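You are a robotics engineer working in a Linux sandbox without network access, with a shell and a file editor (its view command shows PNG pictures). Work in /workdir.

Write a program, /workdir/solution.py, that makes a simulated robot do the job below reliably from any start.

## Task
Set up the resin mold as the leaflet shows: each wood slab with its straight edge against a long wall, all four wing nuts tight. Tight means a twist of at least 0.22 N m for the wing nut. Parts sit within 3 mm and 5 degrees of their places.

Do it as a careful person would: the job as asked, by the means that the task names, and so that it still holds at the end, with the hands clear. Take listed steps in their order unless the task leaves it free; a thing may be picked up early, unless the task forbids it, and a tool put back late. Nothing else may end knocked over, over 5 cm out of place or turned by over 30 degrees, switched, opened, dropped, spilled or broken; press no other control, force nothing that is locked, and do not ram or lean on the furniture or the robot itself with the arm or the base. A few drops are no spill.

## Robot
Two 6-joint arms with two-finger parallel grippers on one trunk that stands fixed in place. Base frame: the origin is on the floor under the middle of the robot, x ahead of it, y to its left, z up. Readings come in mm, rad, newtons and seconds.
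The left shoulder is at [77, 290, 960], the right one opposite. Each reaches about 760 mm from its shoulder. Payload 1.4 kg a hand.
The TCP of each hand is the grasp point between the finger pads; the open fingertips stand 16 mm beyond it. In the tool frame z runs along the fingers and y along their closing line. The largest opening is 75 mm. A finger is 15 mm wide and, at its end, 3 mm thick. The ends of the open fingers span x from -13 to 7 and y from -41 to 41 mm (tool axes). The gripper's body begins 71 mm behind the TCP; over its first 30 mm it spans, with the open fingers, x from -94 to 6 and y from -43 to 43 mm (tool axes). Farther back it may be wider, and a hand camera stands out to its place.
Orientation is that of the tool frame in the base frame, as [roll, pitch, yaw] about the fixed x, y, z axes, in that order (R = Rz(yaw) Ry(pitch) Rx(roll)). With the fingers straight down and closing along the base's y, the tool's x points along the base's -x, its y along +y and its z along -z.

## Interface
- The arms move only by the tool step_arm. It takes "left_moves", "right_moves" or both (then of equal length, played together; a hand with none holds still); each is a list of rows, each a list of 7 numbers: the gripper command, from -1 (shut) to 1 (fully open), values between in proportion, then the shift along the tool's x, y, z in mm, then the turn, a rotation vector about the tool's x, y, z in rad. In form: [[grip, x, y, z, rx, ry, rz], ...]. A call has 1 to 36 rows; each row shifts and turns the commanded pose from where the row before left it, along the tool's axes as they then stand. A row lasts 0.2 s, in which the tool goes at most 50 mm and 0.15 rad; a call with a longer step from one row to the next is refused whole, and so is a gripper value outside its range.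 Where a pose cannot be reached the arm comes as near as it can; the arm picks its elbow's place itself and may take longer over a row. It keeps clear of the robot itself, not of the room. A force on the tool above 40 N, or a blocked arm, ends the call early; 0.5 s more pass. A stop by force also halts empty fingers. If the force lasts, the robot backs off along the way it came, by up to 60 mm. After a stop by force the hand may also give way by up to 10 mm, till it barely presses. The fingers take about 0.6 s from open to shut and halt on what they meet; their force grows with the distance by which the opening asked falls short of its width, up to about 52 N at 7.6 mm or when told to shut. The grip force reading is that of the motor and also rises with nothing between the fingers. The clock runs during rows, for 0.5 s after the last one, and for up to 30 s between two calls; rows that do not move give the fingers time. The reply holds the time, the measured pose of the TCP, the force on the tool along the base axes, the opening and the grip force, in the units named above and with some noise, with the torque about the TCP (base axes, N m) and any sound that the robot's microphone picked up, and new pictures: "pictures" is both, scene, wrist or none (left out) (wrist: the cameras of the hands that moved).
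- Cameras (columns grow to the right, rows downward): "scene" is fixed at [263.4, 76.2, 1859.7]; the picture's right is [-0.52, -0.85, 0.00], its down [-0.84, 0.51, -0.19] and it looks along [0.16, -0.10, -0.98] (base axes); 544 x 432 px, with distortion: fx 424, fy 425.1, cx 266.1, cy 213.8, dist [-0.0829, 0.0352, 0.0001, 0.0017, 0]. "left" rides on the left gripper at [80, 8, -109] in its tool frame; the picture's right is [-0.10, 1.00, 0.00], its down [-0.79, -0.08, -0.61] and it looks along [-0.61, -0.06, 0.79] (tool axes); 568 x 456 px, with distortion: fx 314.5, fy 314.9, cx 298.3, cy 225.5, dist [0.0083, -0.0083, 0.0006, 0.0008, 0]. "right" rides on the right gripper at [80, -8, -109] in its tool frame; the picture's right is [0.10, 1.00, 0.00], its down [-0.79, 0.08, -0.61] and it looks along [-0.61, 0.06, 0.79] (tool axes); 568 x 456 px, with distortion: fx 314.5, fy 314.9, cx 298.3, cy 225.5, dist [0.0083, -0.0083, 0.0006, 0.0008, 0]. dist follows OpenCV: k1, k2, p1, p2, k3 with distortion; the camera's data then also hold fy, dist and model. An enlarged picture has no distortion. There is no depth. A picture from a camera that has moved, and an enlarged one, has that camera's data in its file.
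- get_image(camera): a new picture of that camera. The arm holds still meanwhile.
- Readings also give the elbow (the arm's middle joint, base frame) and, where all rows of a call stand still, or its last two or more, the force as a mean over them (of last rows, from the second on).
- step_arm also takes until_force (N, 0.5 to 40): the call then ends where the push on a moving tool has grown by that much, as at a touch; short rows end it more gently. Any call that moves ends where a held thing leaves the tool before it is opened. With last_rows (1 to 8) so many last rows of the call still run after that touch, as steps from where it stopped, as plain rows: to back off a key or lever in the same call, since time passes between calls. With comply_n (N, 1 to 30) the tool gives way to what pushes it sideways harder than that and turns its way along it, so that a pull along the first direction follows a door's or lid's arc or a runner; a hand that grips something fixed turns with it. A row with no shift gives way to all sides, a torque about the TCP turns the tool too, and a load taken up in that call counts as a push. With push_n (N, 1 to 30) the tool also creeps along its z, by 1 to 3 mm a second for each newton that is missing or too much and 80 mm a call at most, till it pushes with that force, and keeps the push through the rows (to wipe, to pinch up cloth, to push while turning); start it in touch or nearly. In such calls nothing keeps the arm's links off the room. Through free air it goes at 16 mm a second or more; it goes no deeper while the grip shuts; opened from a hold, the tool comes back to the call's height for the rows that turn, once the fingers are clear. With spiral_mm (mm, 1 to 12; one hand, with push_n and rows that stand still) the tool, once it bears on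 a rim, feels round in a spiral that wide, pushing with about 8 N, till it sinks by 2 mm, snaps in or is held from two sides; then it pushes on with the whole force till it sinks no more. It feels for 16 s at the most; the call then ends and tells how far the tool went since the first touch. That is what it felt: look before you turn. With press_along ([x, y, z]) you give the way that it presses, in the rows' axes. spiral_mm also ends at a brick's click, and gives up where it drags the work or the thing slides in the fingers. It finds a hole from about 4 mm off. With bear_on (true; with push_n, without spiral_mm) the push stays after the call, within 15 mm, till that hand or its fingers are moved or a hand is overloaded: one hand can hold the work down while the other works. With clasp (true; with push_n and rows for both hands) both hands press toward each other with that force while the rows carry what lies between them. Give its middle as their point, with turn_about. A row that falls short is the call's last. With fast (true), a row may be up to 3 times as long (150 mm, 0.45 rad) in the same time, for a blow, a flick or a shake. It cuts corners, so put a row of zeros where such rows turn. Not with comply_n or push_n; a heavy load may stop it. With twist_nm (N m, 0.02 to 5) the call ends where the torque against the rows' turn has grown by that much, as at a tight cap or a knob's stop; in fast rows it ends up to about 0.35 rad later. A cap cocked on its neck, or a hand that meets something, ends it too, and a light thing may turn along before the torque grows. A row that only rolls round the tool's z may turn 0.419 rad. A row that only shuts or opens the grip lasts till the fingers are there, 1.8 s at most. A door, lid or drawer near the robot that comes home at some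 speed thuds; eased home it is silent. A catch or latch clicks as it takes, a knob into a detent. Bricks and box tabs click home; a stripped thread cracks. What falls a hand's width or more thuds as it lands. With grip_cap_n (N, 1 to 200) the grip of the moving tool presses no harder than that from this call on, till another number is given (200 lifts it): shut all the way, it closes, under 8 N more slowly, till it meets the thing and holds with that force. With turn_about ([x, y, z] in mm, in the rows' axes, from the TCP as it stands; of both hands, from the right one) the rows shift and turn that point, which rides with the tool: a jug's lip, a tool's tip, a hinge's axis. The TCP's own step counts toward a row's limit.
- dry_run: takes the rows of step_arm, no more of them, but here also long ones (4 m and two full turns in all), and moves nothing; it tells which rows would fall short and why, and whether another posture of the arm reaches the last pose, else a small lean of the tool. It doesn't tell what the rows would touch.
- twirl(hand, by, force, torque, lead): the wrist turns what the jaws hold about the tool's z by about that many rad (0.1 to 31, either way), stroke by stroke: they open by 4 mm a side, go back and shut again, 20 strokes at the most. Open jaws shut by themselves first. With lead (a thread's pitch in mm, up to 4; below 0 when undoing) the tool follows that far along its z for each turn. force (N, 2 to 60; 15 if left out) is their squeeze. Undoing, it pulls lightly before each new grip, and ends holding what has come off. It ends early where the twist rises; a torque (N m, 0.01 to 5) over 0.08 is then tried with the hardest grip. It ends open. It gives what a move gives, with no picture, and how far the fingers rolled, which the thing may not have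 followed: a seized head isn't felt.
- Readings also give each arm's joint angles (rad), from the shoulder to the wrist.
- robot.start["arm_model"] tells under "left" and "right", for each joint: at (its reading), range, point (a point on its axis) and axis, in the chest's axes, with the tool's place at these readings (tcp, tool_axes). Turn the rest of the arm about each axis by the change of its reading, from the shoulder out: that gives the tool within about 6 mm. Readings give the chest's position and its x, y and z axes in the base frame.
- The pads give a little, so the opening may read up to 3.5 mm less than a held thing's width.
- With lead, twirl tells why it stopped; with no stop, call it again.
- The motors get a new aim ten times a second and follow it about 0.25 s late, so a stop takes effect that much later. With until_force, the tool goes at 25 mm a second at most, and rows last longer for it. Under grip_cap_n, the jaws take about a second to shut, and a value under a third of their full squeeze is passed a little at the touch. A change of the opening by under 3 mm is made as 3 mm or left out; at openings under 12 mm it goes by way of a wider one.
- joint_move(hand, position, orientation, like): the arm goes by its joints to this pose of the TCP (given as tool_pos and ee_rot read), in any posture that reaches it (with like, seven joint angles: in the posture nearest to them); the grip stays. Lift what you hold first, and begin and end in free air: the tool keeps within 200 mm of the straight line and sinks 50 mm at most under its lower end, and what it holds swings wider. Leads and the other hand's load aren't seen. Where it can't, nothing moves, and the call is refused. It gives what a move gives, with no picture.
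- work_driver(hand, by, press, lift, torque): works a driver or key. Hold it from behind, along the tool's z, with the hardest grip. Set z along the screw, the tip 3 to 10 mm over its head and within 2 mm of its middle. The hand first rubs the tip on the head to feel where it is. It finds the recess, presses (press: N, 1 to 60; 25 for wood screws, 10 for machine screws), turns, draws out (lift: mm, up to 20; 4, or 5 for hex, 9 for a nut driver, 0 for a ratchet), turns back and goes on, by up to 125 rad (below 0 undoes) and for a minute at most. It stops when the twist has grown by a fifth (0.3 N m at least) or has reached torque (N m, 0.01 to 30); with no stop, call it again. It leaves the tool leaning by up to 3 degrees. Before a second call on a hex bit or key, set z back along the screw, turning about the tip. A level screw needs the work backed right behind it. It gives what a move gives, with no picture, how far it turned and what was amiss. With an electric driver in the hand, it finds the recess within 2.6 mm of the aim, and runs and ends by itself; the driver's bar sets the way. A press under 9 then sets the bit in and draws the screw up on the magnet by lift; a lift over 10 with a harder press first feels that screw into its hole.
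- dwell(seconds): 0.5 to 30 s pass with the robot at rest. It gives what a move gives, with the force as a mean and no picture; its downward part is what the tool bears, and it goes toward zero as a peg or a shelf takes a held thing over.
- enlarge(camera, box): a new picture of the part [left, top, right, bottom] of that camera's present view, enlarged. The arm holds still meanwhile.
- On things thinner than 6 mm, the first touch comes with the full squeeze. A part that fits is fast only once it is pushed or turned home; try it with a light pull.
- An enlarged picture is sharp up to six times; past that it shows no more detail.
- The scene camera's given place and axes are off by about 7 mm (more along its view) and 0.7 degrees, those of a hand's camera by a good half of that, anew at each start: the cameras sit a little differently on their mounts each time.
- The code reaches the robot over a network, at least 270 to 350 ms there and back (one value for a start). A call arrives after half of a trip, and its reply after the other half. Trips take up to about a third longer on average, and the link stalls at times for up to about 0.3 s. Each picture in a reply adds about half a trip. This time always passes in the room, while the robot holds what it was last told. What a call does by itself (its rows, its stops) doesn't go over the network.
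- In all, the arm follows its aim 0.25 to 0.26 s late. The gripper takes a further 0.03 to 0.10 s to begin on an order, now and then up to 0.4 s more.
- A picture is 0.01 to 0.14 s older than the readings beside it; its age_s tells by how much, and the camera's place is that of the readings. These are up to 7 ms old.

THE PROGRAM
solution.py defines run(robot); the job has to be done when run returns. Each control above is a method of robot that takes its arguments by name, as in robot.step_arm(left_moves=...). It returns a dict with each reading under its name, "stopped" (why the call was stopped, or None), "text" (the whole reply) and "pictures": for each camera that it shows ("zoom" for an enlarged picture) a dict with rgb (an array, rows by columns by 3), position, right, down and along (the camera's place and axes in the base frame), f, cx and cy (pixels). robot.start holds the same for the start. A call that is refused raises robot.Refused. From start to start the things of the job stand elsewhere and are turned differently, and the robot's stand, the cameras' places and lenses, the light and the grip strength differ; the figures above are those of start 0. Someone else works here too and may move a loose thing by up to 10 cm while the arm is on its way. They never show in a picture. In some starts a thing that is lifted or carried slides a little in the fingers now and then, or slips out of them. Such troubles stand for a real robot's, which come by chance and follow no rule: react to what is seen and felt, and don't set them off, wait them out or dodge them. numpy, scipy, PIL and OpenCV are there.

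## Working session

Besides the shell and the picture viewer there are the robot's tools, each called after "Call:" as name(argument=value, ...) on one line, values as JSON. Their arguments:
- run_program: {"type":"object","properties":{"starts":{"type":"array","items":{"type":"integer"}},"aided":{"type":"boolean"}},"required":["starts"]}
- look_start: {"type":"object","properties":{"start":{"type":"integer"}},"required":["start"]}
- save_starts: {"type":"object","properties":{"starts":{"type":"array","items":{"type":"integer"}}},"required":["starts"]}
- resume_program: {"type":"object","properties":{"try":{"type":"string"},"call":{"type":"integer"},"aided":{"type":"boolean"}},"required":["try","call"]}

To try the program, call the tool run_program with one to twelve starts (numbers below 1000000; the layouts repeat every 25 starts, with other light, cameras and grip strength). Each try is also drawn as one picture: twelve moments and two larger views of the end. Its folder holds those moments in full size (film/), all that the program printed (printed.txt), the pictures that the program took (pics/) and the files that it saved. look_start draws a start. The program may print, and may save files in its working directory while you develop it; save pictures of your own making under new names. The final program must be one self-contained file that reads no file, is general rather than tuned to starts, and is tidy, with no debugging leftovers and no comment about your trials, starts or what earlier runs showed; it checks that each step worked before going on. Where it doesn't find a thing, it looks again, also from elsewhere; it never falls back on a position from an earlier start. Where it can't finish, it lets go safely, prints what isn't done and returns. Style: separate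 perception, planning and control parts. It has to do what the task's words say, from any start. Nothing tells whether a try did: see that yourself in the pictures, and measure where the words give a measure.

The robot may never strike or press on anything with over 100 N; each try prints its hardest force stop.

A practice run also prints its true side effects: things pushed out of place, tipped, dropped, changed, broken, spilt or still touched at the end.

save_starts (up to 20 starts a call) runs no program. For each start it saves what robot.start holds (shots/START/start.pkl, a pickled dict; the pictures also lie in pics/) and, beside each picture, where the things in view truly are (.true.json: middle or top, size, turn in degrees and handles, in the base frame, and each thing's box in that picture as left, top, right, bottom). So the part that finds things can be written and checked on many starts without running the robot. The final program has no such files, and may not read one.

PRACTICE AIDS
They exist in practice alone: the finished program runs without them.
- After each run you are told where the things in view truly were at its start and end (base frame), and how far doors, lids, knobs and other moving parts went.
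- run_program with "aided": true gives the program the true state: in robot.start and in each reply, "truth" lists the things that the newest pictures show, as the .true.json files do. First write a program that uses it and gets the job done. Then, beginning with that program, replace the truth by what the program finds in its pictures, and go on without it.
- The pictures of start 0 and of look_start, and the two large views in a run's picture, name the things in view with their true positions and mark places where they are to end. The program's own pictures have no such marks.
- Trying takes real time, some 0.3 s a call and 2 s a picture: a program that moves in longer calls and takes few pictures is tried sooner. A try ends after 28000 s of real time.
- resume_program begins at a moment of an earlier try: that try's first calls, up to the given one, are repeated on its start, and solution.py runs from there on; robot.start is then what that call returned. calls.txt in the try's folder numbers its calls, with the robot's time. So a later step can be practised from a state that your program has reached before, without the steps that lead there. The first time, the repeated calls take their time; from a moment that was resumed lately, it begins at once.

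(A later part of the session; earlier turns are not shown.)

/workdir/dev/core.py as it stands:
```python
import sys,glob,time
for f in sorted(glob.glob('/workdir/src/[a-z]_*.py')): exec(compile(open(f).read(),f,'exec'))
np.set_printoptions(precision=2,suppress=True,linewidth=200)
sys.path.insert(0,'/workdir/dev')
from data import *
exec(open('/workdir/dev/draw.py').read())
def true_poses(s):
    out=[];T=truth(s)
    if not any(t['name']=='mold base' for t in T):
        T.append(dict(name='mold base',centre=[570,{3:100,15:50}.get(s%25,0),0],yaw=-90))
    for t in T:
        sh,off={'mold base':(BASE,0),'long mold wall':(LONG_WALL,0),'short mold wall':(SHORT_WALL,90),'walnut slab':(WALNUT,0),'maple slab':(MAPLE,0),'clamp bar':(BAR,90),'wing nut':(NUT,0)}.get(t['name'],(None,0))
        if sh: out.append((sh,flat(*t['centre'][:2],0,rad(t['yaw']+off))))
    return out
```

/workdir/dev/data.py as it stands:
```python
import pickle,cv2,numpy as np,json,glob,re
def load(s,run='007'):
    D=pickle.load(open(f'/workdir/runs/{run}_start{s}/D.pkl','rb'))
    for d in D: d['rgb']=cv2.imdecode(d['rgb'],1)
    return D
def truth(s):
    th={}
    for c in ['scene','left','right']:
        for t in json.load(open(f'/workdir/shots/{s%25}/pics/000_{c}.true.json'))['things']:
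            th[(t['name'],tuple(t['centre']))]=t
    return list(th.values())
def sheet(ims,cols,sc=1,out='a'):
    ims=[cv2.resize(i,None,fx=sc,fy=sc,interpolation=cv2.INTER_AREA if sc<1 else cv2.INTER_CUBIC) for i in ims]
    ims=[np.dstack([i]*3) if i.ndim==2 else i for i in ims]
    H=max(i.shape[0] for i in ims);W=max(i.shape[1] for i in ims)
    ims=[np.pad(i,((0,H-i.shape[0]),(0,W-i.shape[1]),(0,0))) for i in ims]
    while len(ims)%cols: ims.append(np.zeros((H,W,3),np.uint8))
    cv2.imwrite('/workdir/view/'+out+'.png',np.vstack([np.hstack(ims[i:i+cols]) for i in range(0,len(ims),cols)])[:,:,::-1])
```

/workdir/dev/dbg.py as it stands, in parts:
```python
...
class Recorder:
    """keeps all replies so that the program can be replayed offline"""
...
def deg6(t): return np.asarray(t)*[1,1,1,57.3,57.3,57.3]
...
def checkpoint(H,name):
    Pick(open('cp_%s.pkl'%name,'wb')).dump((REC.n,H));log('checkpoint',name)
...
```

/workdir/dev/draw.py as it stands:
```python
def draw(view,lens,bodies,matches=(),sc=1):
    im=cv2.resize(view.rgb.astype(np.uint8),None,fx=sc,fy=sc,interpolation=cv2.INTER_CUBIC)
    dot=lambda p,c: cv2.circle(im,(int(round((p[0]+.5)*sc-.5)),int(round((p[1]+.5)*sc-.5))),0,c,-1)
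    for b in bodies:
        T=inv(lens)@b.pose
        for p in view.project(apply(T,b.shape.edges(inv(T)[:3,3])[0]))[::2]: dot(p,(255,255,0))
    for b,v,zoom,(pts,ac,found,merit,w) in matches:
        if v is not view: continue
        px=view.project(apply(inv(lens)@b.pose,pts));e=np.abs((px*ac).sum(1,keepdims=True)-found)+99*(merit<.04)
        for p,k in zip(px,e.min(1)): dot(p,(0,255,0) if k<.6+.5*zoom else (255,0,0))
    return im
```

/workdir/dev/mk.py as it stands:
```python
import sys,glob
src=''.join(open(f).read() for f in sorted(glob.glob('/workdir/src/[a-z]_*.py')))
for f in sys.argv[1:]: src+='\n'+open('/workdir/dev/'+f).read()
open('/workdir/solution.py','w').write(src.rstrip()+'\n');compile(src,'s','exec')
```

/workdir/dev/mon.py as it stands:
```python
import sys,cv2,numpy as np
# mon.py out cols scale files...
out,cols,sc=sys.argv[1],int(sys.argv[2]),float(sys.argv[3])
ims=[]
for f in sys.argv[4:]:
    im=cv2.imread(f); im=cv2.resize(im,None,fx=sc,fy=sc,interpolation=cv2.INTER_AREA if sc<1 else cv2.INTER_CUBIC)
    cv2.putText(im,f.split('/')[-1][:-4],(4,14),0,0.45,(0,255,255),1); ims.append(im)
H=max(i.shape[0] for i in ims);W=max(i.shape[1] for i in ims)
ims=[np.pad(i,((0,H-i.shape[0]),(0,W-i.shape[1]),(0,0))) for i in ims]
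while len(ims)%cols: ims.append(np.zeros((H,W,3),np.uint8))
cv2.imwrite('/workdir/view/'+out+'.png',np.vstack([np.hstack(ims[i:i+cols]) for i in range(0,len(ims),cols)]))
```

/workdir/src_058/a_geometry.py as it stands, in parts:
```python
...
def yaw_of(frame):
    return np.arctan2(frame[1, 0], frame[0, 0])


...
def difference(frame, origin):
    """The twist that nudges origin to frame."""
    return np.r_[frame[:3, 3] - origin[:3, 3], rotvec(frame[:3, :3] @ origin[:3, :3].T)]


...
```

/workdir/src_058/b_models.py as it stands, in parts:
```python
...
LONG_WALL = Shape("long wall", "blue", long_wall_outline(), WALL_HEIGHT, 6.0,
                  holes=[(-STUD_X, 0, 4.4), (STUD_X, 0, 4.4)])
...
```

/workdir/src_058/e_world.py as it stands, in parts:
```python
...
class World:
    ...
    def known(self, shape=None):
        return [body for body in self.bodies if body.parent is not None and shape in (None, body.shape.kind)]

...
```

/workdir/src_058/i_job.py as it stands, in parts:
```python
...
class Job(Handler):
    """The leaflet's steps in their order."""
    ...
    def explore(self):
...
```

```bash
cd /workdir; ls runs/058_start174 | head; ls runs/058_start174/pics | head -40; head -40 runs/058_start174/calls.txt | cut -c1-220; cat dev/dbg.py; cat dev/full.py; ls runs/*/calls.pkl | wc -l; ls runs/*/calls.pkl | cut -d/ -f2 | cut -d_ -f1 | uniq -c; du -sh runs; df -h . | tail -1
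```

```text
calls.txt
film
film.png
pics
printed.txt
solution.py
000_left.json
000_left.png
000_right.json
000_right.png
000_scene.json
000_scene.png
004_scene.json
004_scene.png
005_scene.json
005_scene.png
006_zoom.json
006_zoom.png
007_zoom.json
007_zoom.png
008_zoom.json
008_zoom.png
009_zoom.json
009_zoom.png
010_left.json
010_left.png
012_left.json
012_left.png
014_left.json
014_left.png
016_left.json
016_left.png
018_left.json
018_left.png
021_right.json
021_right.png
022_right.json
022_right.png
024_right.json
024_right.png
026_right.json
026_right.png
028_right.json
028_right.png
031_left.json
031_left.png
1 3.6 s step_arm
2 6.3 s step_arm
3 6.6 s get_image
4 7.2 s get_image
5 7.7 s enlarge
6 8.2 s enlarge
7 8.7 s enlarge
8 9.1 s enlarge
9 42.6 s step_arm
10 49.0 s step_arm
11 56.7 s step_arm
12 62.3 s step_arm
13 66.2 s step_arm
14 71.9 s step_arm
15 76.1 s step_arm
16 82.8 s step_arm
17 90.5 s step_arm
18 95.7 s step_arm
19 100.0 s step_arm
20 105.1 s step_arm
21 110.9 s step_arm
22 116.5 s step_arm
23 117.5 s step_arm
24 119.2 s step_arm
25 122.8 s step_arm
26 124.5 s step_arm
27 126.5 s step_arm
28 127.8 s step_arm
29 130.1 s step_arm
30 135.0 s step_arm
31 137.0 s step_arm
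32 138.8 s step_arm
33 142.7 s step_arm
34 146.2 s step_arm
35 147.3 s step_arm
36 148.5 s step_arm
37 150.3 s step_arm
38 157.7 s step_arm
39 162.2 s step_arm
40 164.1 s step_arm
import pickle,time,traceback,io,os
np.set_printoptions(precision=1,suppress=True,linewidth=200)
LOGF=open('log.txt','w');REC=None
def log(*a):
    print('%3d'%(REC.n if REC else 0),*['%.1f'%x if isinstance(x,float) else x for x in a],file=LOGF,flush=True)
class Recorder:
    """keeps all replies so that the program can be replayed offline"""
    def __init__(s,robot,n=0):
        global REC
        REC=s;s.r=robot;s.start=robot.start;s.Refused=robot.Refused;s.f=open('calls.pkl','wb');s.n=n;s.keep('start',{},robot.start)
    def keep(s,name,k,reply):
        d=dict(reply);d['pictures']={c:{**p,'rgb':cv2.imencode('.png',p['rgb'])[1]} for c,p in reply.get('pictures',{}).items()}
        pickle.dump((name,k,d),s.f);s.f.flush()
    def __getattr__(s,name):
        def f(**k):
            r=getattr(s.r,name)(**k);s.n+=1;s.keep(name,k,r)
            t=r.get('text','')
            for line in t.split('\n'):
                if any(w in line.lower() for w in ('sound','thud','click','short','slip','stopp')): log('   text:',line[:200])
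            return r
        return f
def deg6(t): return np.asarray(t)*[1,1,1,57.3,57.3,57.3]
def log_look(H,arm,sight):
    W=H.world
    log('   look',arm.name[0],'%.0f %.2f'%W.agreement(),' '.join('%s %.0f %.2f'%(b.shape.name[:3],b.seen,b.support) for b in W.bodies if b.seen and b.support<.7))
    os.makedirs('ov',exist_ok=True);ims=[]
    for v in sight.views:
        im=cv2.resize(v.rgb.astype(np.uint8),None,fx=2,fy=2,interpolation=cv2.INTER_CUBIC)
        for b in W.known():
            T=inv(arm.camera.pose)@b.pose;P=apply(T,b.shape.edges(inv(T)[:3,3])[0]);P=P[P[:,2]>20]
            for p in v.project(P)[::2]: cv2.circle(im,(int(round(p[0]*2+.5)),int(round(p[1]*2+.5))),1,(255,0,0) if b is arm.load else (255,255,0),-1)
        ims.append(cv2.resize(im,(1136,912)))
    cv2.imwrite('ov/%03d.jpg'%REC.n,np.hstack(ims)[:,:,::-1],[1,80])
class Pick(pickle.Pickler):
    def persistent_id(s,o):
        if isinstance(o,Recorder): return 'REC'
        if isinstance(o,type) and globals().get(o.__name__) is o: return o.__name__
        if isinstance(o,Shape):
            k=[k for k,v in globals().items() if v is o.kind][0]
            return k if o is o.kind else 'LYING[%s][%d]'%(k,LYING[o.kind].index(o))
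class Unpick(pickle.Unpickler):
    def persistent_load(s,k): return eval(k,globals())
def checkpoint(H,name):
    Pick(open('cp_%s.pkl'%name,'wb')).dump((REC.n,H));log('checkpoint',name)
def restore(robot,path):
    R=Recorder(robot);n,H=Unpick(open(path,'rb')).load();R.n=n;H.rig.reply={**robot.start};upgrade(H,path);return H
def upgrade(H,path):
    if not hasattr(H.rig.scene_camera,'hue'):
        P=pickle.load(open(os.path.dirname(path)+'/calls.pkl','rb'))[2]['pictures']
        for name,c in [('scene',H.rig.scene_camera)]+[(a.name,a.camera) for a in H.arms]:
            c.__class__=Camera;c.hue=Camera(None,None,{**P[name],'rgb':cv2.imdecode(P[name]['rgb'],1)}).hue
class TapeThenLive:
    """recorded replies up to a call, then the live robot"""
    def __init__(s,robot,run,first,last):
        s.r=robot;s.Refused=robot.Refused;s.i=first;s.last=last;s.c={};f=open('/workdir/runs/%s/calls.pkl'%run,'rb')
        for i in range(last+1):
            x=pickle.load(f)
            if i>=first: s.c[i]=x
        s.start=s.decode(s.c[first][2])
    def decode(s,d): return {**d,'pictures':{c:{**p,'rgb':cv2.imdecode(p['rgb'],1)} for c,p in d.get('pictures',{}).items()}}
    def __getattr__(s,name):
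        def f(**k):
            s.i+=1
            if s.i>s.last: return getattr(s.r,name)(**k)
            assert s.c[s.i][0]==name;return s.decode(s.c[s.i][2])
        return f
def restore_to(robot,run,cp,call):
    p='/workdir/runs/%s/cp_%s.pkl'%(run,cp);n=Unpick(open(p,'rb')).load()[0]
    return restore(TapeThenLive(robot,run,n,call),p)
def run(robot):
    try: Job(Recorder(robot)).work()
    except SystemExit: pass
130
      8 008
      1 009
      1 010
      2 011
      1 012
      1 013
      2 014
      2 015
      1 016
      4 017
      1 018
      1 019
      2 020
      1 021
      4 022
      8 023
      4 024
      1 025
      1 026
      1 027
      1 028
      1 029
      1 030
      8 031
      1 032
     12 033
      1 037
      1 038
      1 039
     12 040
     12 041
      1 042
      1 043
      1 044
      1 045
      1 046
     12 047
      1 049
      1 050
      1 051
      1 052
      1 053
      4 055
      2 056
      4 057
16G	runs
/dev/vda        252G   18G   64G  22% /
```

```bash
cd /workdir; cat src/c_belief.py src/g_control.py
```

```text
# ======================================================================================
# Perception: what is believed about the poses, and how surely
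# ======================================================================================
class Node:
    """A pose relative to a parent's. Its state moves by twists in the parent's axes."""

    def __init__(self, parent, local):
        self.parent, self.state, self.slot = parent, local, None

    @property
    def pose(self):
        return self.state if self.parent is None else self.parent.pose @ self.state

    def step(self, change):
        self.state = nudged(self.state, change)

    def twists(self):
        """How the node moves, as a twist about the origin, for each entry of its state."""
        axes = np.eye(3) if self.parent is None else self.parent.pose[:3, :3]
        return np.block([[axes, skew(self.pose[:3, 3]) @ axes], [np.zeros((3, 3)), axes]])


class Body(Node):
    """A part, with how much of it the last fit saw and how much of that agreed.

    One that may have fallen can lie on its side, or on other parts.
    """

    def __init__(self, shape, parent, local):
        super().__init__(parent, local)
        self.shape, self.seen, self.support, self.fallen = shape, 0.0, 0.0, False

    @property
    def upright_pose(self):
        """The pose of a lying part's righted shape; of those that look alike, the one that is most nearly upright."""
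        frames = [self.pose @ flat(0, 0, 0, turn) @ self.shape.upright for turn in np.arange(0, 6, self.shape.period)]
        return max(frames, key=lambda frame: round(frame[2, 2], 3))


class Hand(Node):
    """Where a tool truly is, given the readings: the arm's foot, joints and links are all a little off."""
    FOOT, ZERO, FLEX, PLAY = (slice(6 * i, 6 * i + 6) for i in range(4))
    USUAL = np.r_[0, 0, 0, 0, -0.014, 0, np.zeros(6), 0, 0.0012, 0.002, 0.012, 0.005, 0, np.zeros(6)]
    PLAY_SPREAD = np.array([2.2, 1.0, 1.2, 1.6, 1.6, 1.5]) / 1000
    SPREAD = np.r_[2, 2, 2, 0.003, 0.006, 0.001, 0.012, 0.015, 0.012, 0.035, 0.035, 0.045,
                   0, 0.001, 0.002, 0.01, 0.015, 0, PLAY_SPREAD]

    def __init__(self, foot):
        super().__init__(None, self.USUAL)
        self.foot, self.joints, self.torques = foot, np.zeros(6), np.zeros(6)

    def read(self, joints):
        self.joints, self.torques = joints, weight_torques(joints)

    def errors(self, torques):
        return self.state[self.ZERO] + self.state[self.FLEX] * torques + self.state[self.PLAY]

    @property
    def true_foot(self):
        return nudged(self.foot, self.state[self.FOOT])

    @property
    def pose(self):
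        return self.true_foot @ arm_chain(self.joints + self.errors(self.torques))[2]

    def true_joints(self, tool):
        """How the joints truly stand with the tool at this pose, and the arm's stretch."""
        return arm_joints(inv(self.true_foot) @ tool)

    def readings(self, true_joints):
        return true_joints - self.errors(weight_torques(true_joints))

    def joints_for(self, tool):
        """The joint readings at which the tool is truly at this pose, or as near it as the arm reaches."""
        return bent(self.readings(self.true_joints(tool)[0]), 0.42)

    def pose_at(self, joints):
        return self.true_foot @ arm_chain(joints + self.errors(weight_torques(joints)))[2]

    def step(self, change):
        self.state = self.state + change

    def twists(self):
        foot = self.true_foot
        points, axes, _ = arm_chain(self.joints + self.errors(self.torques))
        axes = axes @ foot[:3, :3].T
        joints = np.c_[np.cross(apply(foot, points), axes), axes].T
        return np.hstack([Node(None, foot).twists(), joints, joints * self.torques, joints])


class Belief:
    """The joint uncertainty of all nodes: a Kalman filter whose mean the nodes hold."""

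    def __init__(self):
        self.nodes, self.covariance = [], np.zeros((0, 0))

    def add(self, node, sigma):
        size = len(self.covariance)
        node.slot = slice(size, size + len(sigma))
        self.covariance = np.pad(self.covariance, (0, len(sigma)))
        self.nodes.append(node)
        self.loosen(node, sigma)
        return node

    def loosen(self, node, sigma):
        self.covariance[node.slot, node.slot] += np.diag(np.square(sigma))

    def forget(self, node, sigma, part=slice(None)):
        """Makes a node's state, or a part of it, this uncertain and unrelated to the rest."""
        entries = np.arange(len(self.covariance))[node.slot][part]
        self.covariance[entries], self.covariance[:, entries] = 0, 0
        self.covariance[entries, entries] = np.square(sigma)

    def twists(self, node):
        out = np.zeros((6, len(self.covariance)))
        while node is not None:
            if node.slot is not None:
                out[:, node.slot] = node.twists()
            node = node.parent
        return out

    def relative(self, node, other):
        """How the node moves against the other, as a twist about its own origin, for each entry."""
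        twists = self.twists(node) - self.twists(other)
        twists[:3] -= skew(node.pose[:3, 3]) @ twists[3:]
        return twists

    def step(self, change):
        for node in self.nodes:
            node.step(change[node.slot])

    def save(self):
        return [node.state for node in self.nodes], self.covariance.copy()

    def restore(self, saved):
        states, covariance = saved
        self.nodes, self.covariance = self.nodes[:len(states)], covariance.copy()
        for node, state in zip(self.nodes, states):
            node.state = state


# ======================================================================================
# Control: the arms
# ======================================================================================
STIFFNESS = np.array([80.0, 80.0, 80.0, 12.0, 10.0, 10.0])  # N m per rad
STICTION = np.array([3.5, 12.0, 7.0, 6.0, 4.5, 5.0]) / 1000  # how far a joint's aim leads it
MOST_SAG = np.array([0.03, 0.09, 0.11, 0.08, 0.04, 0.06])


class Mishap(Exception):
    """A step did not work out."""


class Arm:
    """One arm with its gripper and camera. Poses are true ones, as the belief has them.

    The soft joints stay behind their aim: by the sag from weight, and by what friction keeps stuck.
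    The order is the opening that the fingers were last told, the load is the part between them.
    """

    def __init__(self, rig, name):
        self.rig, self.name, start, belief = rig, name, rig.reply, rig.world.belief
        foot = pose(position=np.add(start["chest position"], (60, 300 * SIDE[name], 0)))
        self.hand = belief.add(Hand(foot), Hand.SPREAD)
        picture = start["pictures"][name]
        mount = inv(self.read_pose()) @ picture_pose(picture)
        self.camera = belief.add(Camera(self.hand, mount, picture), spread(3.5, 0.3))
        self.note_readings()
        self.aim, self.order = self.joints, self.opening
        self.sag, self.stuck = np.zeros(6), np.zeros(6)
        self.fingers_seen, self.load, self.parked = False, None, False

    def reading(self, what):
        return self.rig.reply[f"{self.name}_{what}"]

    def read_pose(self):
        return pose(Rotation.from_euler("xyz", self.reading("ee_rot")).as_matrix(), self.reading("tool_pos"))

    def note_readings(self):
        self.joints = arm_joints(inv(self.hand.foot) @ self.read_pose())[0]
        self.opening = self.reading("grip_width")
        self.hand.read(self.joints)

    @property
    def pose(self):
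        return self.hand.pose

    def rows(self, aims, pace, turn_pace, ease):
        """Rows of step_arm that lead through the aims of the joints; eased ones keep the soft arm from swinging."""
        def steps(path):
            frames = [arm_chain(joints)[2] for joints in path]
            return [difference(inv(a) @ b, np.eye(4)) for a, b in zip(frames, frames[1:])]

        path = [self.aim]
        for aim in aims:
            for count in itertools.count(1 + int(np.abs(aim - path[-1])[1:4].max() * 300 / pace)):
                stage = np.linspace(path[-1], aim, count + 1)
                if all(norm(step[:3]) <= pace and norm(step[3:]) <= turn_pace for step in steps(stage)):
                    break
            path.extend(stage[1:])
        if ease:
            marks = np.arange(len(path))
            progress = np.convolve(np.pad(marks, 2, "edge"), np.ones(3) / 3, "valid")
            path = np.array([np.interp(progress, marks, column) for column in np.transpose(path)]).T
        grip = float(np.clip(2 * self.order / FULL_OPENING - 1, -1, 1))
        return [[grip, *map(float, step)] for step in steps(path)]

    def drive(self, aims, pace=35.0, turn_pace=0.13, look=False, opening=None, ease=False, **options):
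        """Leads the joints' aim through the given values, once the fingers are at the opening if one is given."""
        rows, aims, self.parked = [], [bent(aim, 0.33) for aim in aims], False
        if opening is not None:
            self.order = opening
            rows = self.rows([self.aim], pace, turn_pace, False)
        if aims:
            rows += self.rows(aims, pace, turn_pace, ease)
        for first in range(0, len(rows), 36):
            pictures = "wrist" if look and first + 36 >= len(rows) else "none"
            moves = {f"{self.name}_moves": rows[first:first + 36]}
            reply = self.rig.call("step_arm", pictures=pictures, **moves, **options)
            if reply["stopped"]:
                self.aim, self.stuck = self.joints, np.zeros(6)
                if "twist_nm" in options and "torque" in reply["stopped"]:
                    return
                raise Mishap(f"the {self.name} arm was stopped: {reply['stopped']}")
        self.aim = aims[-1] if aims else self.aim

    def lead(self, start, end):
        """By how much the aim must lead for the joints to go from start to end against friction."""
        return np.clip(self.stuck + 3 * (end - start), -STICTION, STICTION)

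    def travel(self, path, learn=0.7, **options):
        """Moves freely through the joint readings of the path."""
        aims, start = [], self.joints
        for joints in path:
            self.stuck = self.lead(start, joints)
            aims.append(joints + self.sag + self.stuck)
            start = joints
        self.drive(aims, ease=True, **options)
        if norm((arm_chain(path[-1])[2] - arm_chain(self.joints)[2])[:3, 3]) > 35:
            self.aim, self.sag, self.stuck = self.joints, np.zeros(6), np.zeros(6)
            raise Mishap(f"the {self.name} arm did not get where it was sent")
        self.sag = np.clip(self.sag + learn * (path[-1] - self.joints), -MOST_SAG, MOST_SAG)

    def press(self, poses, force=(0, 0, 0), **options):
        """Leads the tool through the poses, with the aim beyond them by what gives the force, in N."""
        aims, start = [], self.joints
        for tool, push in zip(poses, np.broadcast_to(force, (len(poses), 3))):
            joints = self.hand.joints_for(tool)
            points, axes, frame = arm_chain(joints)
            self.stuck, start = self.lead(start, joints), joints
            torques = np.cross(axes, frame[:3, 3] - points) @ push / 1000
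            aims.append(joints + self.sag + self.stuck + torques / STIFFNESS)
        self.drive(aims, **options)

    def relax(self, **options):
        """Brings the aim back to where the tool is, so that it stops pressing."""
        self.stuck = np.zeros(6)
        self.drive([self.joints + self.sag], **options)

    def line(self, start, end, step=25.0):
        """Joint readings along the straight way between two poses."""
        way = difference(end, start)
        count = max(1, int(np.ceil(max(norm(way[:3]) / step, norm(way[3:]) / 0.12))))
        return [self.hand.joints_for(blend(start, end, (i + 1) / count)) for i in range(count)]

    def move(self, *targets, **options):
        """Moves freely along straight ways through the poses."""
        starts = (self.pose, *targets)
        self.travel([joints for a, b in zip(starts, targets) for joints in self.line(a, b)], **options)

    def miss(self, target):
        return difference(target, self.pose)

    def settle(self, target, across=0.8, along=1.5, tries=4, turn=0.012):
        """Corrects till the tool is within so many mm of the pose, sideways and in height."""
        for _ in range(tries):
            miss = self.miss(target)
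            if norm(miss[:2]) < across and abs(miss[2]) < along and norm(miss[3:]) < turn:
                break
            self.move(target, learn=0.5)

    def set_opening(self, opening, **options):
        self.drive([], opening=opening, **options)

    @property
    def twist(self):
        """The torque against a clockwise turn of the hanging tool, in N m."""
        return self.reading("ft_torque")[2]

    def carrying(self, frame):
        """The tool's pose that puts what it holds at the frame."""
        return frame @ inv(self.load.state)

    def points(self):
        """Points all over the hand and what it holds, in the tool's axes."""
        points = hand_points(round(max(self.order, self.opening)))
        if self.load is None:
            return points
        return np.vstack([points, apply(self.load.state, self.load.shape.underside)])

    def screens(self):
        """What of the hand hides things from its camera."""
        return [(self.pose, hand_solids(round(self.opening)), 1.5 if self.fingers_seen else 7.0)]

    def calibrate_camera(self, sight):
        """Finds where the camera sits, from the open fingertips in its picture."""
        belief = self.rig.world.belief
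        before = belief.save()
        tips = [Body(FingerShape(side), self.hand, pose(position=(0, side * self.opening / 2, 0))) for side in (-1, 1)]
        fit(belief, sight.views, self.camera, tips, reaches=(20, 12, 6, 3, 2.5))
        self.fingers_seen = min(tip.support for tip in tips) > 0.85
        if not self.fingers_seen:
            belief.restore(before)

    def body_screens(self):
        """What of the arm hides things from other cameras."""
        points = apply(self.hand.true_foot, arm_chain(self.joints)[0])
        joints = [points[0] - 150 * UP, *points[1:5], apply(self.pose, (-30, 0, -70)), self.camera.pose[:3, 3]]
        cube = box(*[(-42, 42)] * 3)
        links = [Solid(np.vstack([a + cube, b + cube])) for a, b in zip(joints, joints[1:])]
        return [(np.eye(4), links, 0.0), (self.pose, hand_solids(round(self.opening)), 5.0)]


class Rig:
    """The robot with its two arms and three cameras."""

    def __init__(self, robot, world):
        self.robot, self.world, self.reply = robot, world, robot.start
        self.arms = [Arm(self, name) for name in SIDE]
        picture = robot.start["pictures"]["scene"]
        self.scene_camera = world.belief.add(Camera(None, picture_pose(picture), picture), spread(8, 0.6))

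    def call(self, control, **arguments):
        try:
            reply = getattr(self.robot, control)(**arguments)
        except self.robot.Refused as refusal:
            raise Mishap(f"{control} was refused: {refusal}") from refusal
        if "left_tool_pos" in reply:
            self.reply = reply
            for arm in self.arms:
                arm.note_readings()
        return reply

    def picture(self, camera):
        return View(self.call("get_image", camera=camera)["pictures"][camera])

    def enlarged(self, camera, view, centre, times):
        """An enlarged picture round a pixel of the camera's whole view."""
        size = view.size / times
        corner = np.clip(centre - size / 2, 0, view.size - size)
        window = [int(value) for value in (*corner, *(corner + size))]
        return View(self.robot.enlarge(camera=camera, box=window)["pictures"]["zoom"])

    def scene_sight(self, area=None, grain=1.1):
        """The scene camera's picture, with enlarged ones of about grain mm a pixel that cover the area's points."""
        view = self.picture("scene")
        screens = [screen for arm in self.arms for screen in arm.body_screens()]
        sight = Sight(self.scene_camera, [view], lambda: list(screens))
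        if area is None:
            return sight
        local = apply(inv(self.scene_camera.pose), area)
        times = np.clip(np.median(local[:, 2]) / view.focal[0] / grain, 1.5, 6)
        pixels = view.project(local)
        pixels, size = pixels[view.shows(pixels, 0)], view.size / times
        while len(pixels) > 0.02 * len(area):
            corner = pixels[pixels[:, 1].argmin()]
            band = pixels[pixels[:, 1] < corner[1] + size[1] - 6]
            centre = np.array([band[:, 0].min(), corner[1]]) - 3 + size / 2
            sight.views.append(self.enlarged("scene", view, centre, times))
            pixels = pixels[(np.abs(pixels - centre) > size / 2 - 2).any(axis=1)]
        return sight

    def hand_sight(self, arm, close_up=None, times=3.0):
        """The picture that came with the arm's last move, or a new one, and an enlarged one round a point."""
        picture = self.reply["pictures"].get(arm.name)
        views = [View(picture) if picture else self.picture(arm.name)]
        if close_up is not None:
            centre = views[0].project(apply(inv(arm.camera.pose), close_up))
            views.append(self.enlarged(arm.name, views[0], centre, times))
        self.world.belief.forget(arm.hand, Hand.PLAY_SPREAD, Hand.PLAY)
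        arm.hand.state = arm.hand.state * (np.arange(len(arm.hand.state)) < Hand.PLAY.start)
        return Sight(arm.camera, views, arm.screens)
```

```bash
cd /workdir; cat > dev/x16.py <<'EOF'
def run(robot):
    J=Job(Recorder(robot));checkpoint(J,'00');J.explore();checkpoint(J,'01')
    for b in J.world.known(LONG_WALL): print(deg6(difference(b.pose,np.eye(4))), np.degrees(yaw_of(b.pose)))
EOF
python dev/mk.py dbg.py x16.py; cat dev/ed.py; ls -la dev/core.py; cat dev/sum.sh
```

```text
def sub(f,a,b,n=1):
    f='/workdir/src/'+[x for x in __import__('os').listdir('/workdir/src') if x.startswith(f)][0]
    s=open(f).read();assert s.count(a)==n,(f,a,s.count(a));open(f,'w').write(s.replace(a,b))
def between(f,a,b,new):
    f='/workdir/src/'+[x for x in __import__('os').listdir('/workdir/src') if x.startswith(f)][0]
    s=open(f).read();assert s.count(a)==1,(f,a,s.count(a));i=s.index(a);j=s.index(b,i+1) if b else len(s);open(f,'w').write(s[:i]+new+s[j:])
-rw-r--r-- 1 agent agent 774 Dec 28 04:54 dev/core.py
#!/bin/bash
# sum.sh RUN...: the unusual lines of the logs
for r in "$@"; do echo "== $r"; grep -E "MISHAP|MISSING|text:|raked|survey|Trace|ALERT" /workdir/runs/$r/log.txt | grep -v -E "torque grew|text: stopped" | cut -c1-130
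awk '/ work /{w++} / home /{h++} / line /{l++} / plan /{p++} / stroke /{s++} END{print "work",w,"home",h,"line",l,"plans",p,"strokes",s}' /workdir/runs/$r/log.txt; done
```

Call:
run_program(starts=[174])

```text
start 174: the program ran to its end; ended at 90 s after 20 calls; force stops 0; side effects: none; picture: runs/059_start174/film.png
truly, at the start (base frame, mm): long mold wall middle [555.0, 195.0, 753.0], turned -1.0 degrees; short mold wall middle [436.0, 74.0, 753.0], turned -173.0 degrees; walnut slab middle [542.0, -201.0, 749.0], turned 2.0 degrees; clamp bar middle [378.0, 274.0, 749.0], turned 171.0 degrees; long mold wall middle [553.0, 273.0, 753.0], turned -12.0 degrees; short mold wall middle [391.0, -100.0, 753.0], turned -16.0 degrees; maple slab middle [605.0, -287.0, 749.0], turned 7.0 degrees; clamp bar middle [572.0, 417.0, 749.0], turned -151.0 degrees; wing nut middle [457.0, -288.0, 750.0], turned 144.0 degrees; wing nut middle [444.0, -398.0, 750.0], turned 110.0 degrees; wing nut middle [576.0, -435.0, 750.0], turned -47.0 degrees; wing nut middle [752.0, -279.0, 750.0], turned -164.0 degrees; mold base middle [570.0, 0.0, 772.0], turned -90.0 degrees
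truly, at the end (base frame, mm): long mold wall middle [555.0, 195.0, 753.0], turned -1.0 degrees; short mold wall middle [436.0, 74.0, 753.0], turned -173.0 degrees; walnut slab middle [542.0, -201.0, 749.0], turned 2.0 degrees; clamp bar middle [378.0, 274.0, 749.0], turned 171.0 degrees; long mold wall middle [553.0, 273.0, 753.0], turned -12.0 degrees; short mold wall middle [391.0, -100.0, 753.0], turned -16.0 degrees; maple slab middle [605.0, -287.0, 749.0], turned 7.0 degrees; clamp bar middle [572.0, 417.0, 749.0], turned -151.0 degrees; wing nut middle [457.0, -288.0, 750.0], turned 144.0 degrees; wing nut middle [444.0, -398.0, 750.0], turned 110.0 degrees; wing nut middle [576.0, -435.0, 750.0], turned -47.0 degrees; wing nut middle [752.0, -279.0, 750.0], turned -164.0 degrees
[550.7 195.7 740.3   0.    0.   -1. ] -0.9592352489880064
[548.4 273.7 740.3   0.    0.  -12.1] -12.090988126778484
```

```bash
cd /workdir; cp dev/final_058.py solution.py; grep -E "try long|found long|MISSING|survey" runs/059_start174/log.txt | cut -c1-200; ls runs/058_start174/pics | grep png | head -90 | tr '\n' ' '; head -12 runs/058_start174/calls.txt; head -24 runs/059_start174/calls.txt
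```

```text
  8       try long wall True [542. 274.   0.   0.   0. 168.] [543.2 274.7  -0.    0.   -0.  168.1] 203 0.90 1.00
  8       try long wall True [542. 274.   0.   0.   0. -12.] [543.2 274.7  -0.    0.    0.  -11.9] 203 1.00 1.00
  8       try long wall True [542. 198.   0.   0.   0.   0.] [544.9 197.1   0.    0.    0.   -0.7] 198 1.00 1.00
  8       try long wall True [542. 198.   0.   0.   0. 180.] [544.8 197.1   0.    0.   -0.  179.3] 198 0.93 1.00
  8       try long wall True [424. 108.   0.   0.   0.  93.] [424.1 108.3   0.   -0.    0.   94.6] 217 0.19 1.00
  8       try long wall True [424. 108.   0.   0.   0. -87.] [424.5 107.7   0.   -0.    0.  -86.7] 216 0.18 1.00
  8       try long wall True [396. -56.   0.   0.   0.  72.] [395.6 -55.5  -0.   -0.   -0.   71.5] 224 0.18 1.00
  8       try long wall True [ 396.  -56.    0.   -0.   -0. -108.] [ 395.6  -52.4   -0.    -0.    -0.  -108.1] 225 0.22 1.00
  8    found long wall True 1.00 [543.2 274.7  -0.    0.    0.  -11.9] False
  8    found long wall True 1.00 [544.9 197.1   0.    0.    0.   -0.7] False
  8 survey lost ['walnut slab']
000_left.png 000_right.png 000_scene.png 004_scene.png 005_scene.png 006_zoom.png 007_zoom.png 008_zoom.png 009_zoom.png 010_left.png 012_left.png 014_left.png 016_left.png 018_left.png 021_right.png 022_right.png 024_right.png 026_right.png 028_right.png 031_left.png 036_left.png 037_left.png 042_left.png 043_left.png 045_left.png 046_left.png 052_left.png 055_right.png 061_right.png 062_right.png 068_right.png 071_left.png 076_left.png 077_left.png 083_left.png 085_right.png 098_right.png 101_left.png 104_left.png 105_left.png 112_left.png 113_left.png 114_left.png 120_left.png 121_left.png 127_left.png 128_left.png 129_left.png 140_left.png 141_left.png 142_left.png 143_left.png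 153_left.png 157_left.png 158_left.png 163_left.png 164_left.png 171_left.png 172_left.png 173_left.png 174_left.png 175_left.png 185_left.png 186_left.png 187_left.png 188_left.png 199_left.png 202_left.png 203_left.png 208_left.png 209_left.png 215_left.png 216_left.png 217_left.png 227_left.png 228_left.png 229_left.png 230_left.png 231_left.png 241_left.png 244_left.png 245_left.png 250_left.png 251_left.png 256_left.png 257_left.png 258_left.png 268_left.png 269_left.png 270_left.png 1 3.6 s step_arm
2 6.3 s step_arm
3 6.6 s get_image
4 7.2 s get_image
5 7.7 s enlarge
6 8.2 s enlarge
7 8.7 s enlarge
8 9.1 s enlarge
9 42.6 s step_arm
10 49.0 s step_arm
11 56.7 s step_arm
12 62.3 s step_arm
1 3.6 s step_arm
2 6.3 s step_arm
3 6.6 s get_image
4 7.2 s get_image
5 7.7 s enlarge
6 8.2 s enlarge
7 8.7 s enlarge
8 9.2 s enlarge
9 31.7 s step_arm
10 37.5 s step_arm
11 43.7 s step_arm
12 49.3 s step_arm
13 53.1 s step_arm
14 58.6 s step_arm
15 62.9 s step_arm
16 68.5 s step_arm
17 75.1 s step_arm
18 80.3 s step_arm
19 84.5 s step_arm
20 89.8 s step_arm
```

```bash
cd /workdir; ls runs/059_start174/pics | grep png | tr '\n' ' '; echo; cat runs/058_start174/pics/010_left.json; echo; cat runs/058_start174/pics/006_zoom.json; echo; cat runs/059_start174/pics/006_zoom.json; cat dev/core.py; cat runs/059_start174/log.txt | grep -v " try " | cut -c1-200; python dev/mon.py m2 3 0.8 runs/058_start174/pics/00[5-9]*.png runs/058_start174/pics/010_left.png runs/059_start174/pics/00[5-9]*.png runs/059_start174/pics/010_left.png
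```

```text
000_left.png 000_right.png 000_scene.png 004_scene.png 005_scene.png 006_zoom.png 007_zoom.png 008_zoom.png 009_zoom.png 010_left.png 012_left.png 014_left.png 016_left.png 018_left.png 021_right.png 022_right.png 024_right.png 026_right.png 028_right.png 
{"position": [315.7, 111.1, 1052.2], "right": [0.6885, 0.7252, 0.0082], "down": [0.4642, -0.4493, 0.7633], "along": [0.5573, -0.5218, -0.646], "f": 314.5, "cx": 298.3, "cy": 225.5, "fy": 314.9, "dist": [0.0083, -0.0083, 0.0006, 0.0008, 0], "model": "radial", "age_s": 0.052}
{"position": [191.8, 154.6, 1870.3], "right": [-0.6581, -0.7529, 0.0], "down": [-0.7177, 0.6273, -0.3023], "along": [0.2276, -0.1989, -0.9532], "f": 1051.0, "cx": 465.3, "cy": 420.9, "age_s": 0.028}
{"position": [191.8, 154.6, 1870.3], "right": [-0.6581, -0.7529, 0.0], "down": [-0.7177, 0.6273, -0.3023], "along": [0.2276, -0.1989, -0.9532], "f": 1051.0, "cx": 465.3, "cy": 420.9, "age_s": 0.031}import sys,glob,time
for f in sorted(glob.glob('/workdir/src/[a-z]_*.py')): exec(compile(open(f).read(),f,'exec'))
np.set_printoptions(precision=2,suppress=True,linewidth=200)
sys.path.insert(0,'/workdir/dev')
from data import *
exec(open('/workdir/dev/draw.py').read())
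def true_poses(s):
    out=[];T=truth(s)
    if not any(t['name']=='mold base' for t in T):
        T.append(dict(name='mold base',centre=[570,{3:100,15:50}.get(s%25,0),0],yaw=-90))
    for t in T:
        sh,off={'mold base':(BASE,0),'long mold wall':(LONG_WALL,0),'short mold wall':(SHORT_WALL,90),'walnut slab':(WALNUT,0),'maple slab':(MAPLE,0),'clamp bar':(BAR,90),'wing nut':(NUT,0)}.get(t['name'],(None,0))
        if sh: out.append((sh,flat(*t['centre'][:2],0,rad(t['yaw']+off))))
    return out
  0 checkpoint 00
  8    found mold base True 1.00 [561.1   2.7   0.    0.   -0.   90.2] False
  8    found long wall True 1.00 [543.2 274.7  -0.    0.    0.  -11.9] False
  8    found long wall True 1.00 [544.9 197.1   0.    0.    0.   -0.7] False
  8    found short wall True 1.00 [426.2  76.   -0.   -0.   -0.   97. ] False
  8    found short wall True 0.99 [383.3 -97.3   0.   -0.   -0.   74.4] False
  8    found maple slab True 1.00 [ 595.9 -283.5    0.    -0.    -0.     6.7] False
  8    found clamp bar True 1.00 [368.6 275.7   0.   -0.   -0.   80.8] False
  8    found clamp bar True 1.00 [562.4 419.8  -0.   -0.   -0.  119.5] False
  8    found wing nut True 0.98 [ 437.1 -396.4    0.    -0.    -0.   110.3] False
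  8    found wing nut True 0.96 [ 569.2 -431.8    0.     0.     0.   133.1] False
  8    found wing nut True 0.95 [ 744.  -276.     0.    -0.     0.    15.3] False
  8    found wing nut True 0.87 [ 449.3 -286.1    0.     0.     0.   143.7] False
  8 survey lost ['walnut slab']
  9    look l 658 0.99 
 10    look l 1015 0.99 
 11    look l 815 1.00 
 12    look l 407 0.98 
 13    look l 928 0.98 
 15    look r 664 0.99 
 16    look r 665 0.96 
 16    found walnut slab True 0.89 [ 537.3 -199.1   -0.    -0.     0.     2.1] False
 17    look r 673 0.95 
 18    look r 674 0.91 wal 117 0.59
 19    look r 780 0.97 
 20 checkpoint 01
```

View /workdir/view/m2.png

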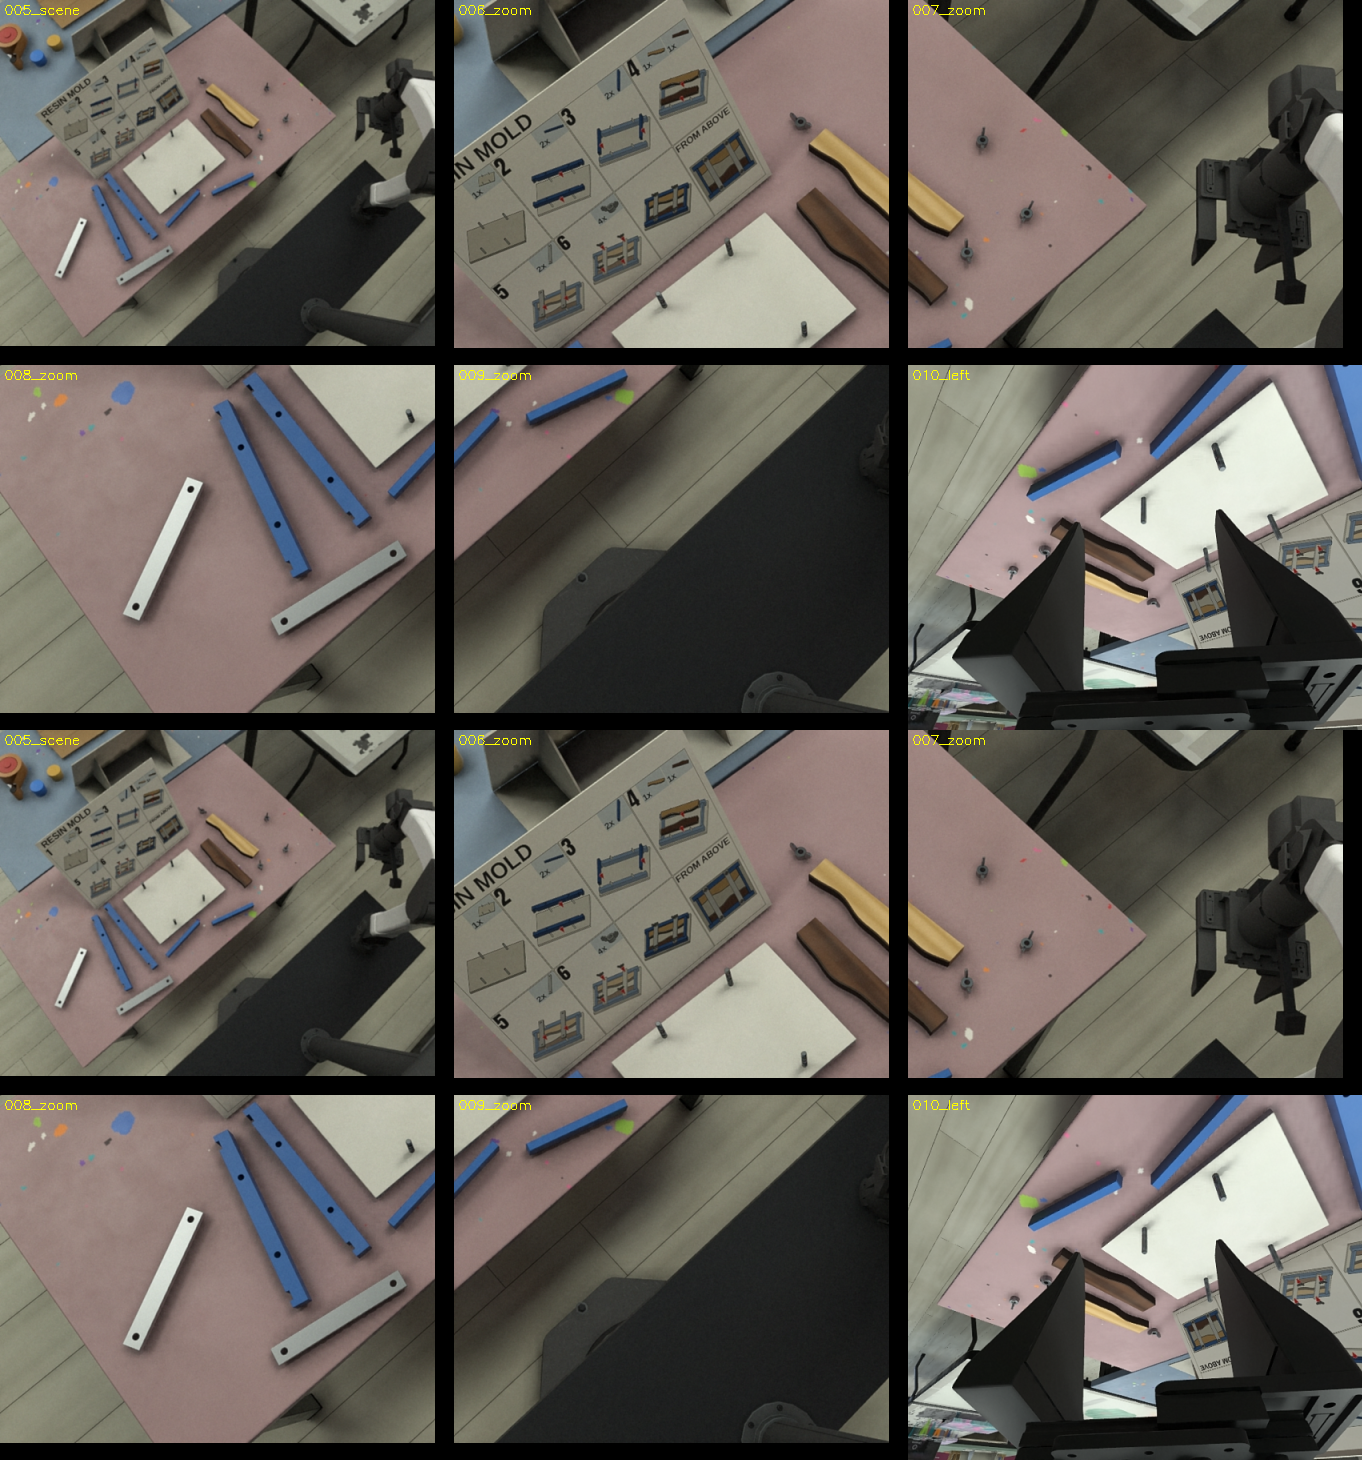

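```bash
cd /workdir; P=runs/058_start174/pics; python dev/mon.py m3 4 0.62 $P/031_left.png $P/036_left.png $P/037_left.png $P/042_left.png $P/043_left.png $P/045_left.png $P/046_left.png $P/052_left.png $P/055_right.png $P/061_right.png $P/062_right.png $P/068_right.png $P/071_left.png $P/076_left.png $P/077_left.png $P/083_left.png $P/085_right.png $P/098_right.png $P/101_left.png $P/104_left.png
```

```text
(no output)
```

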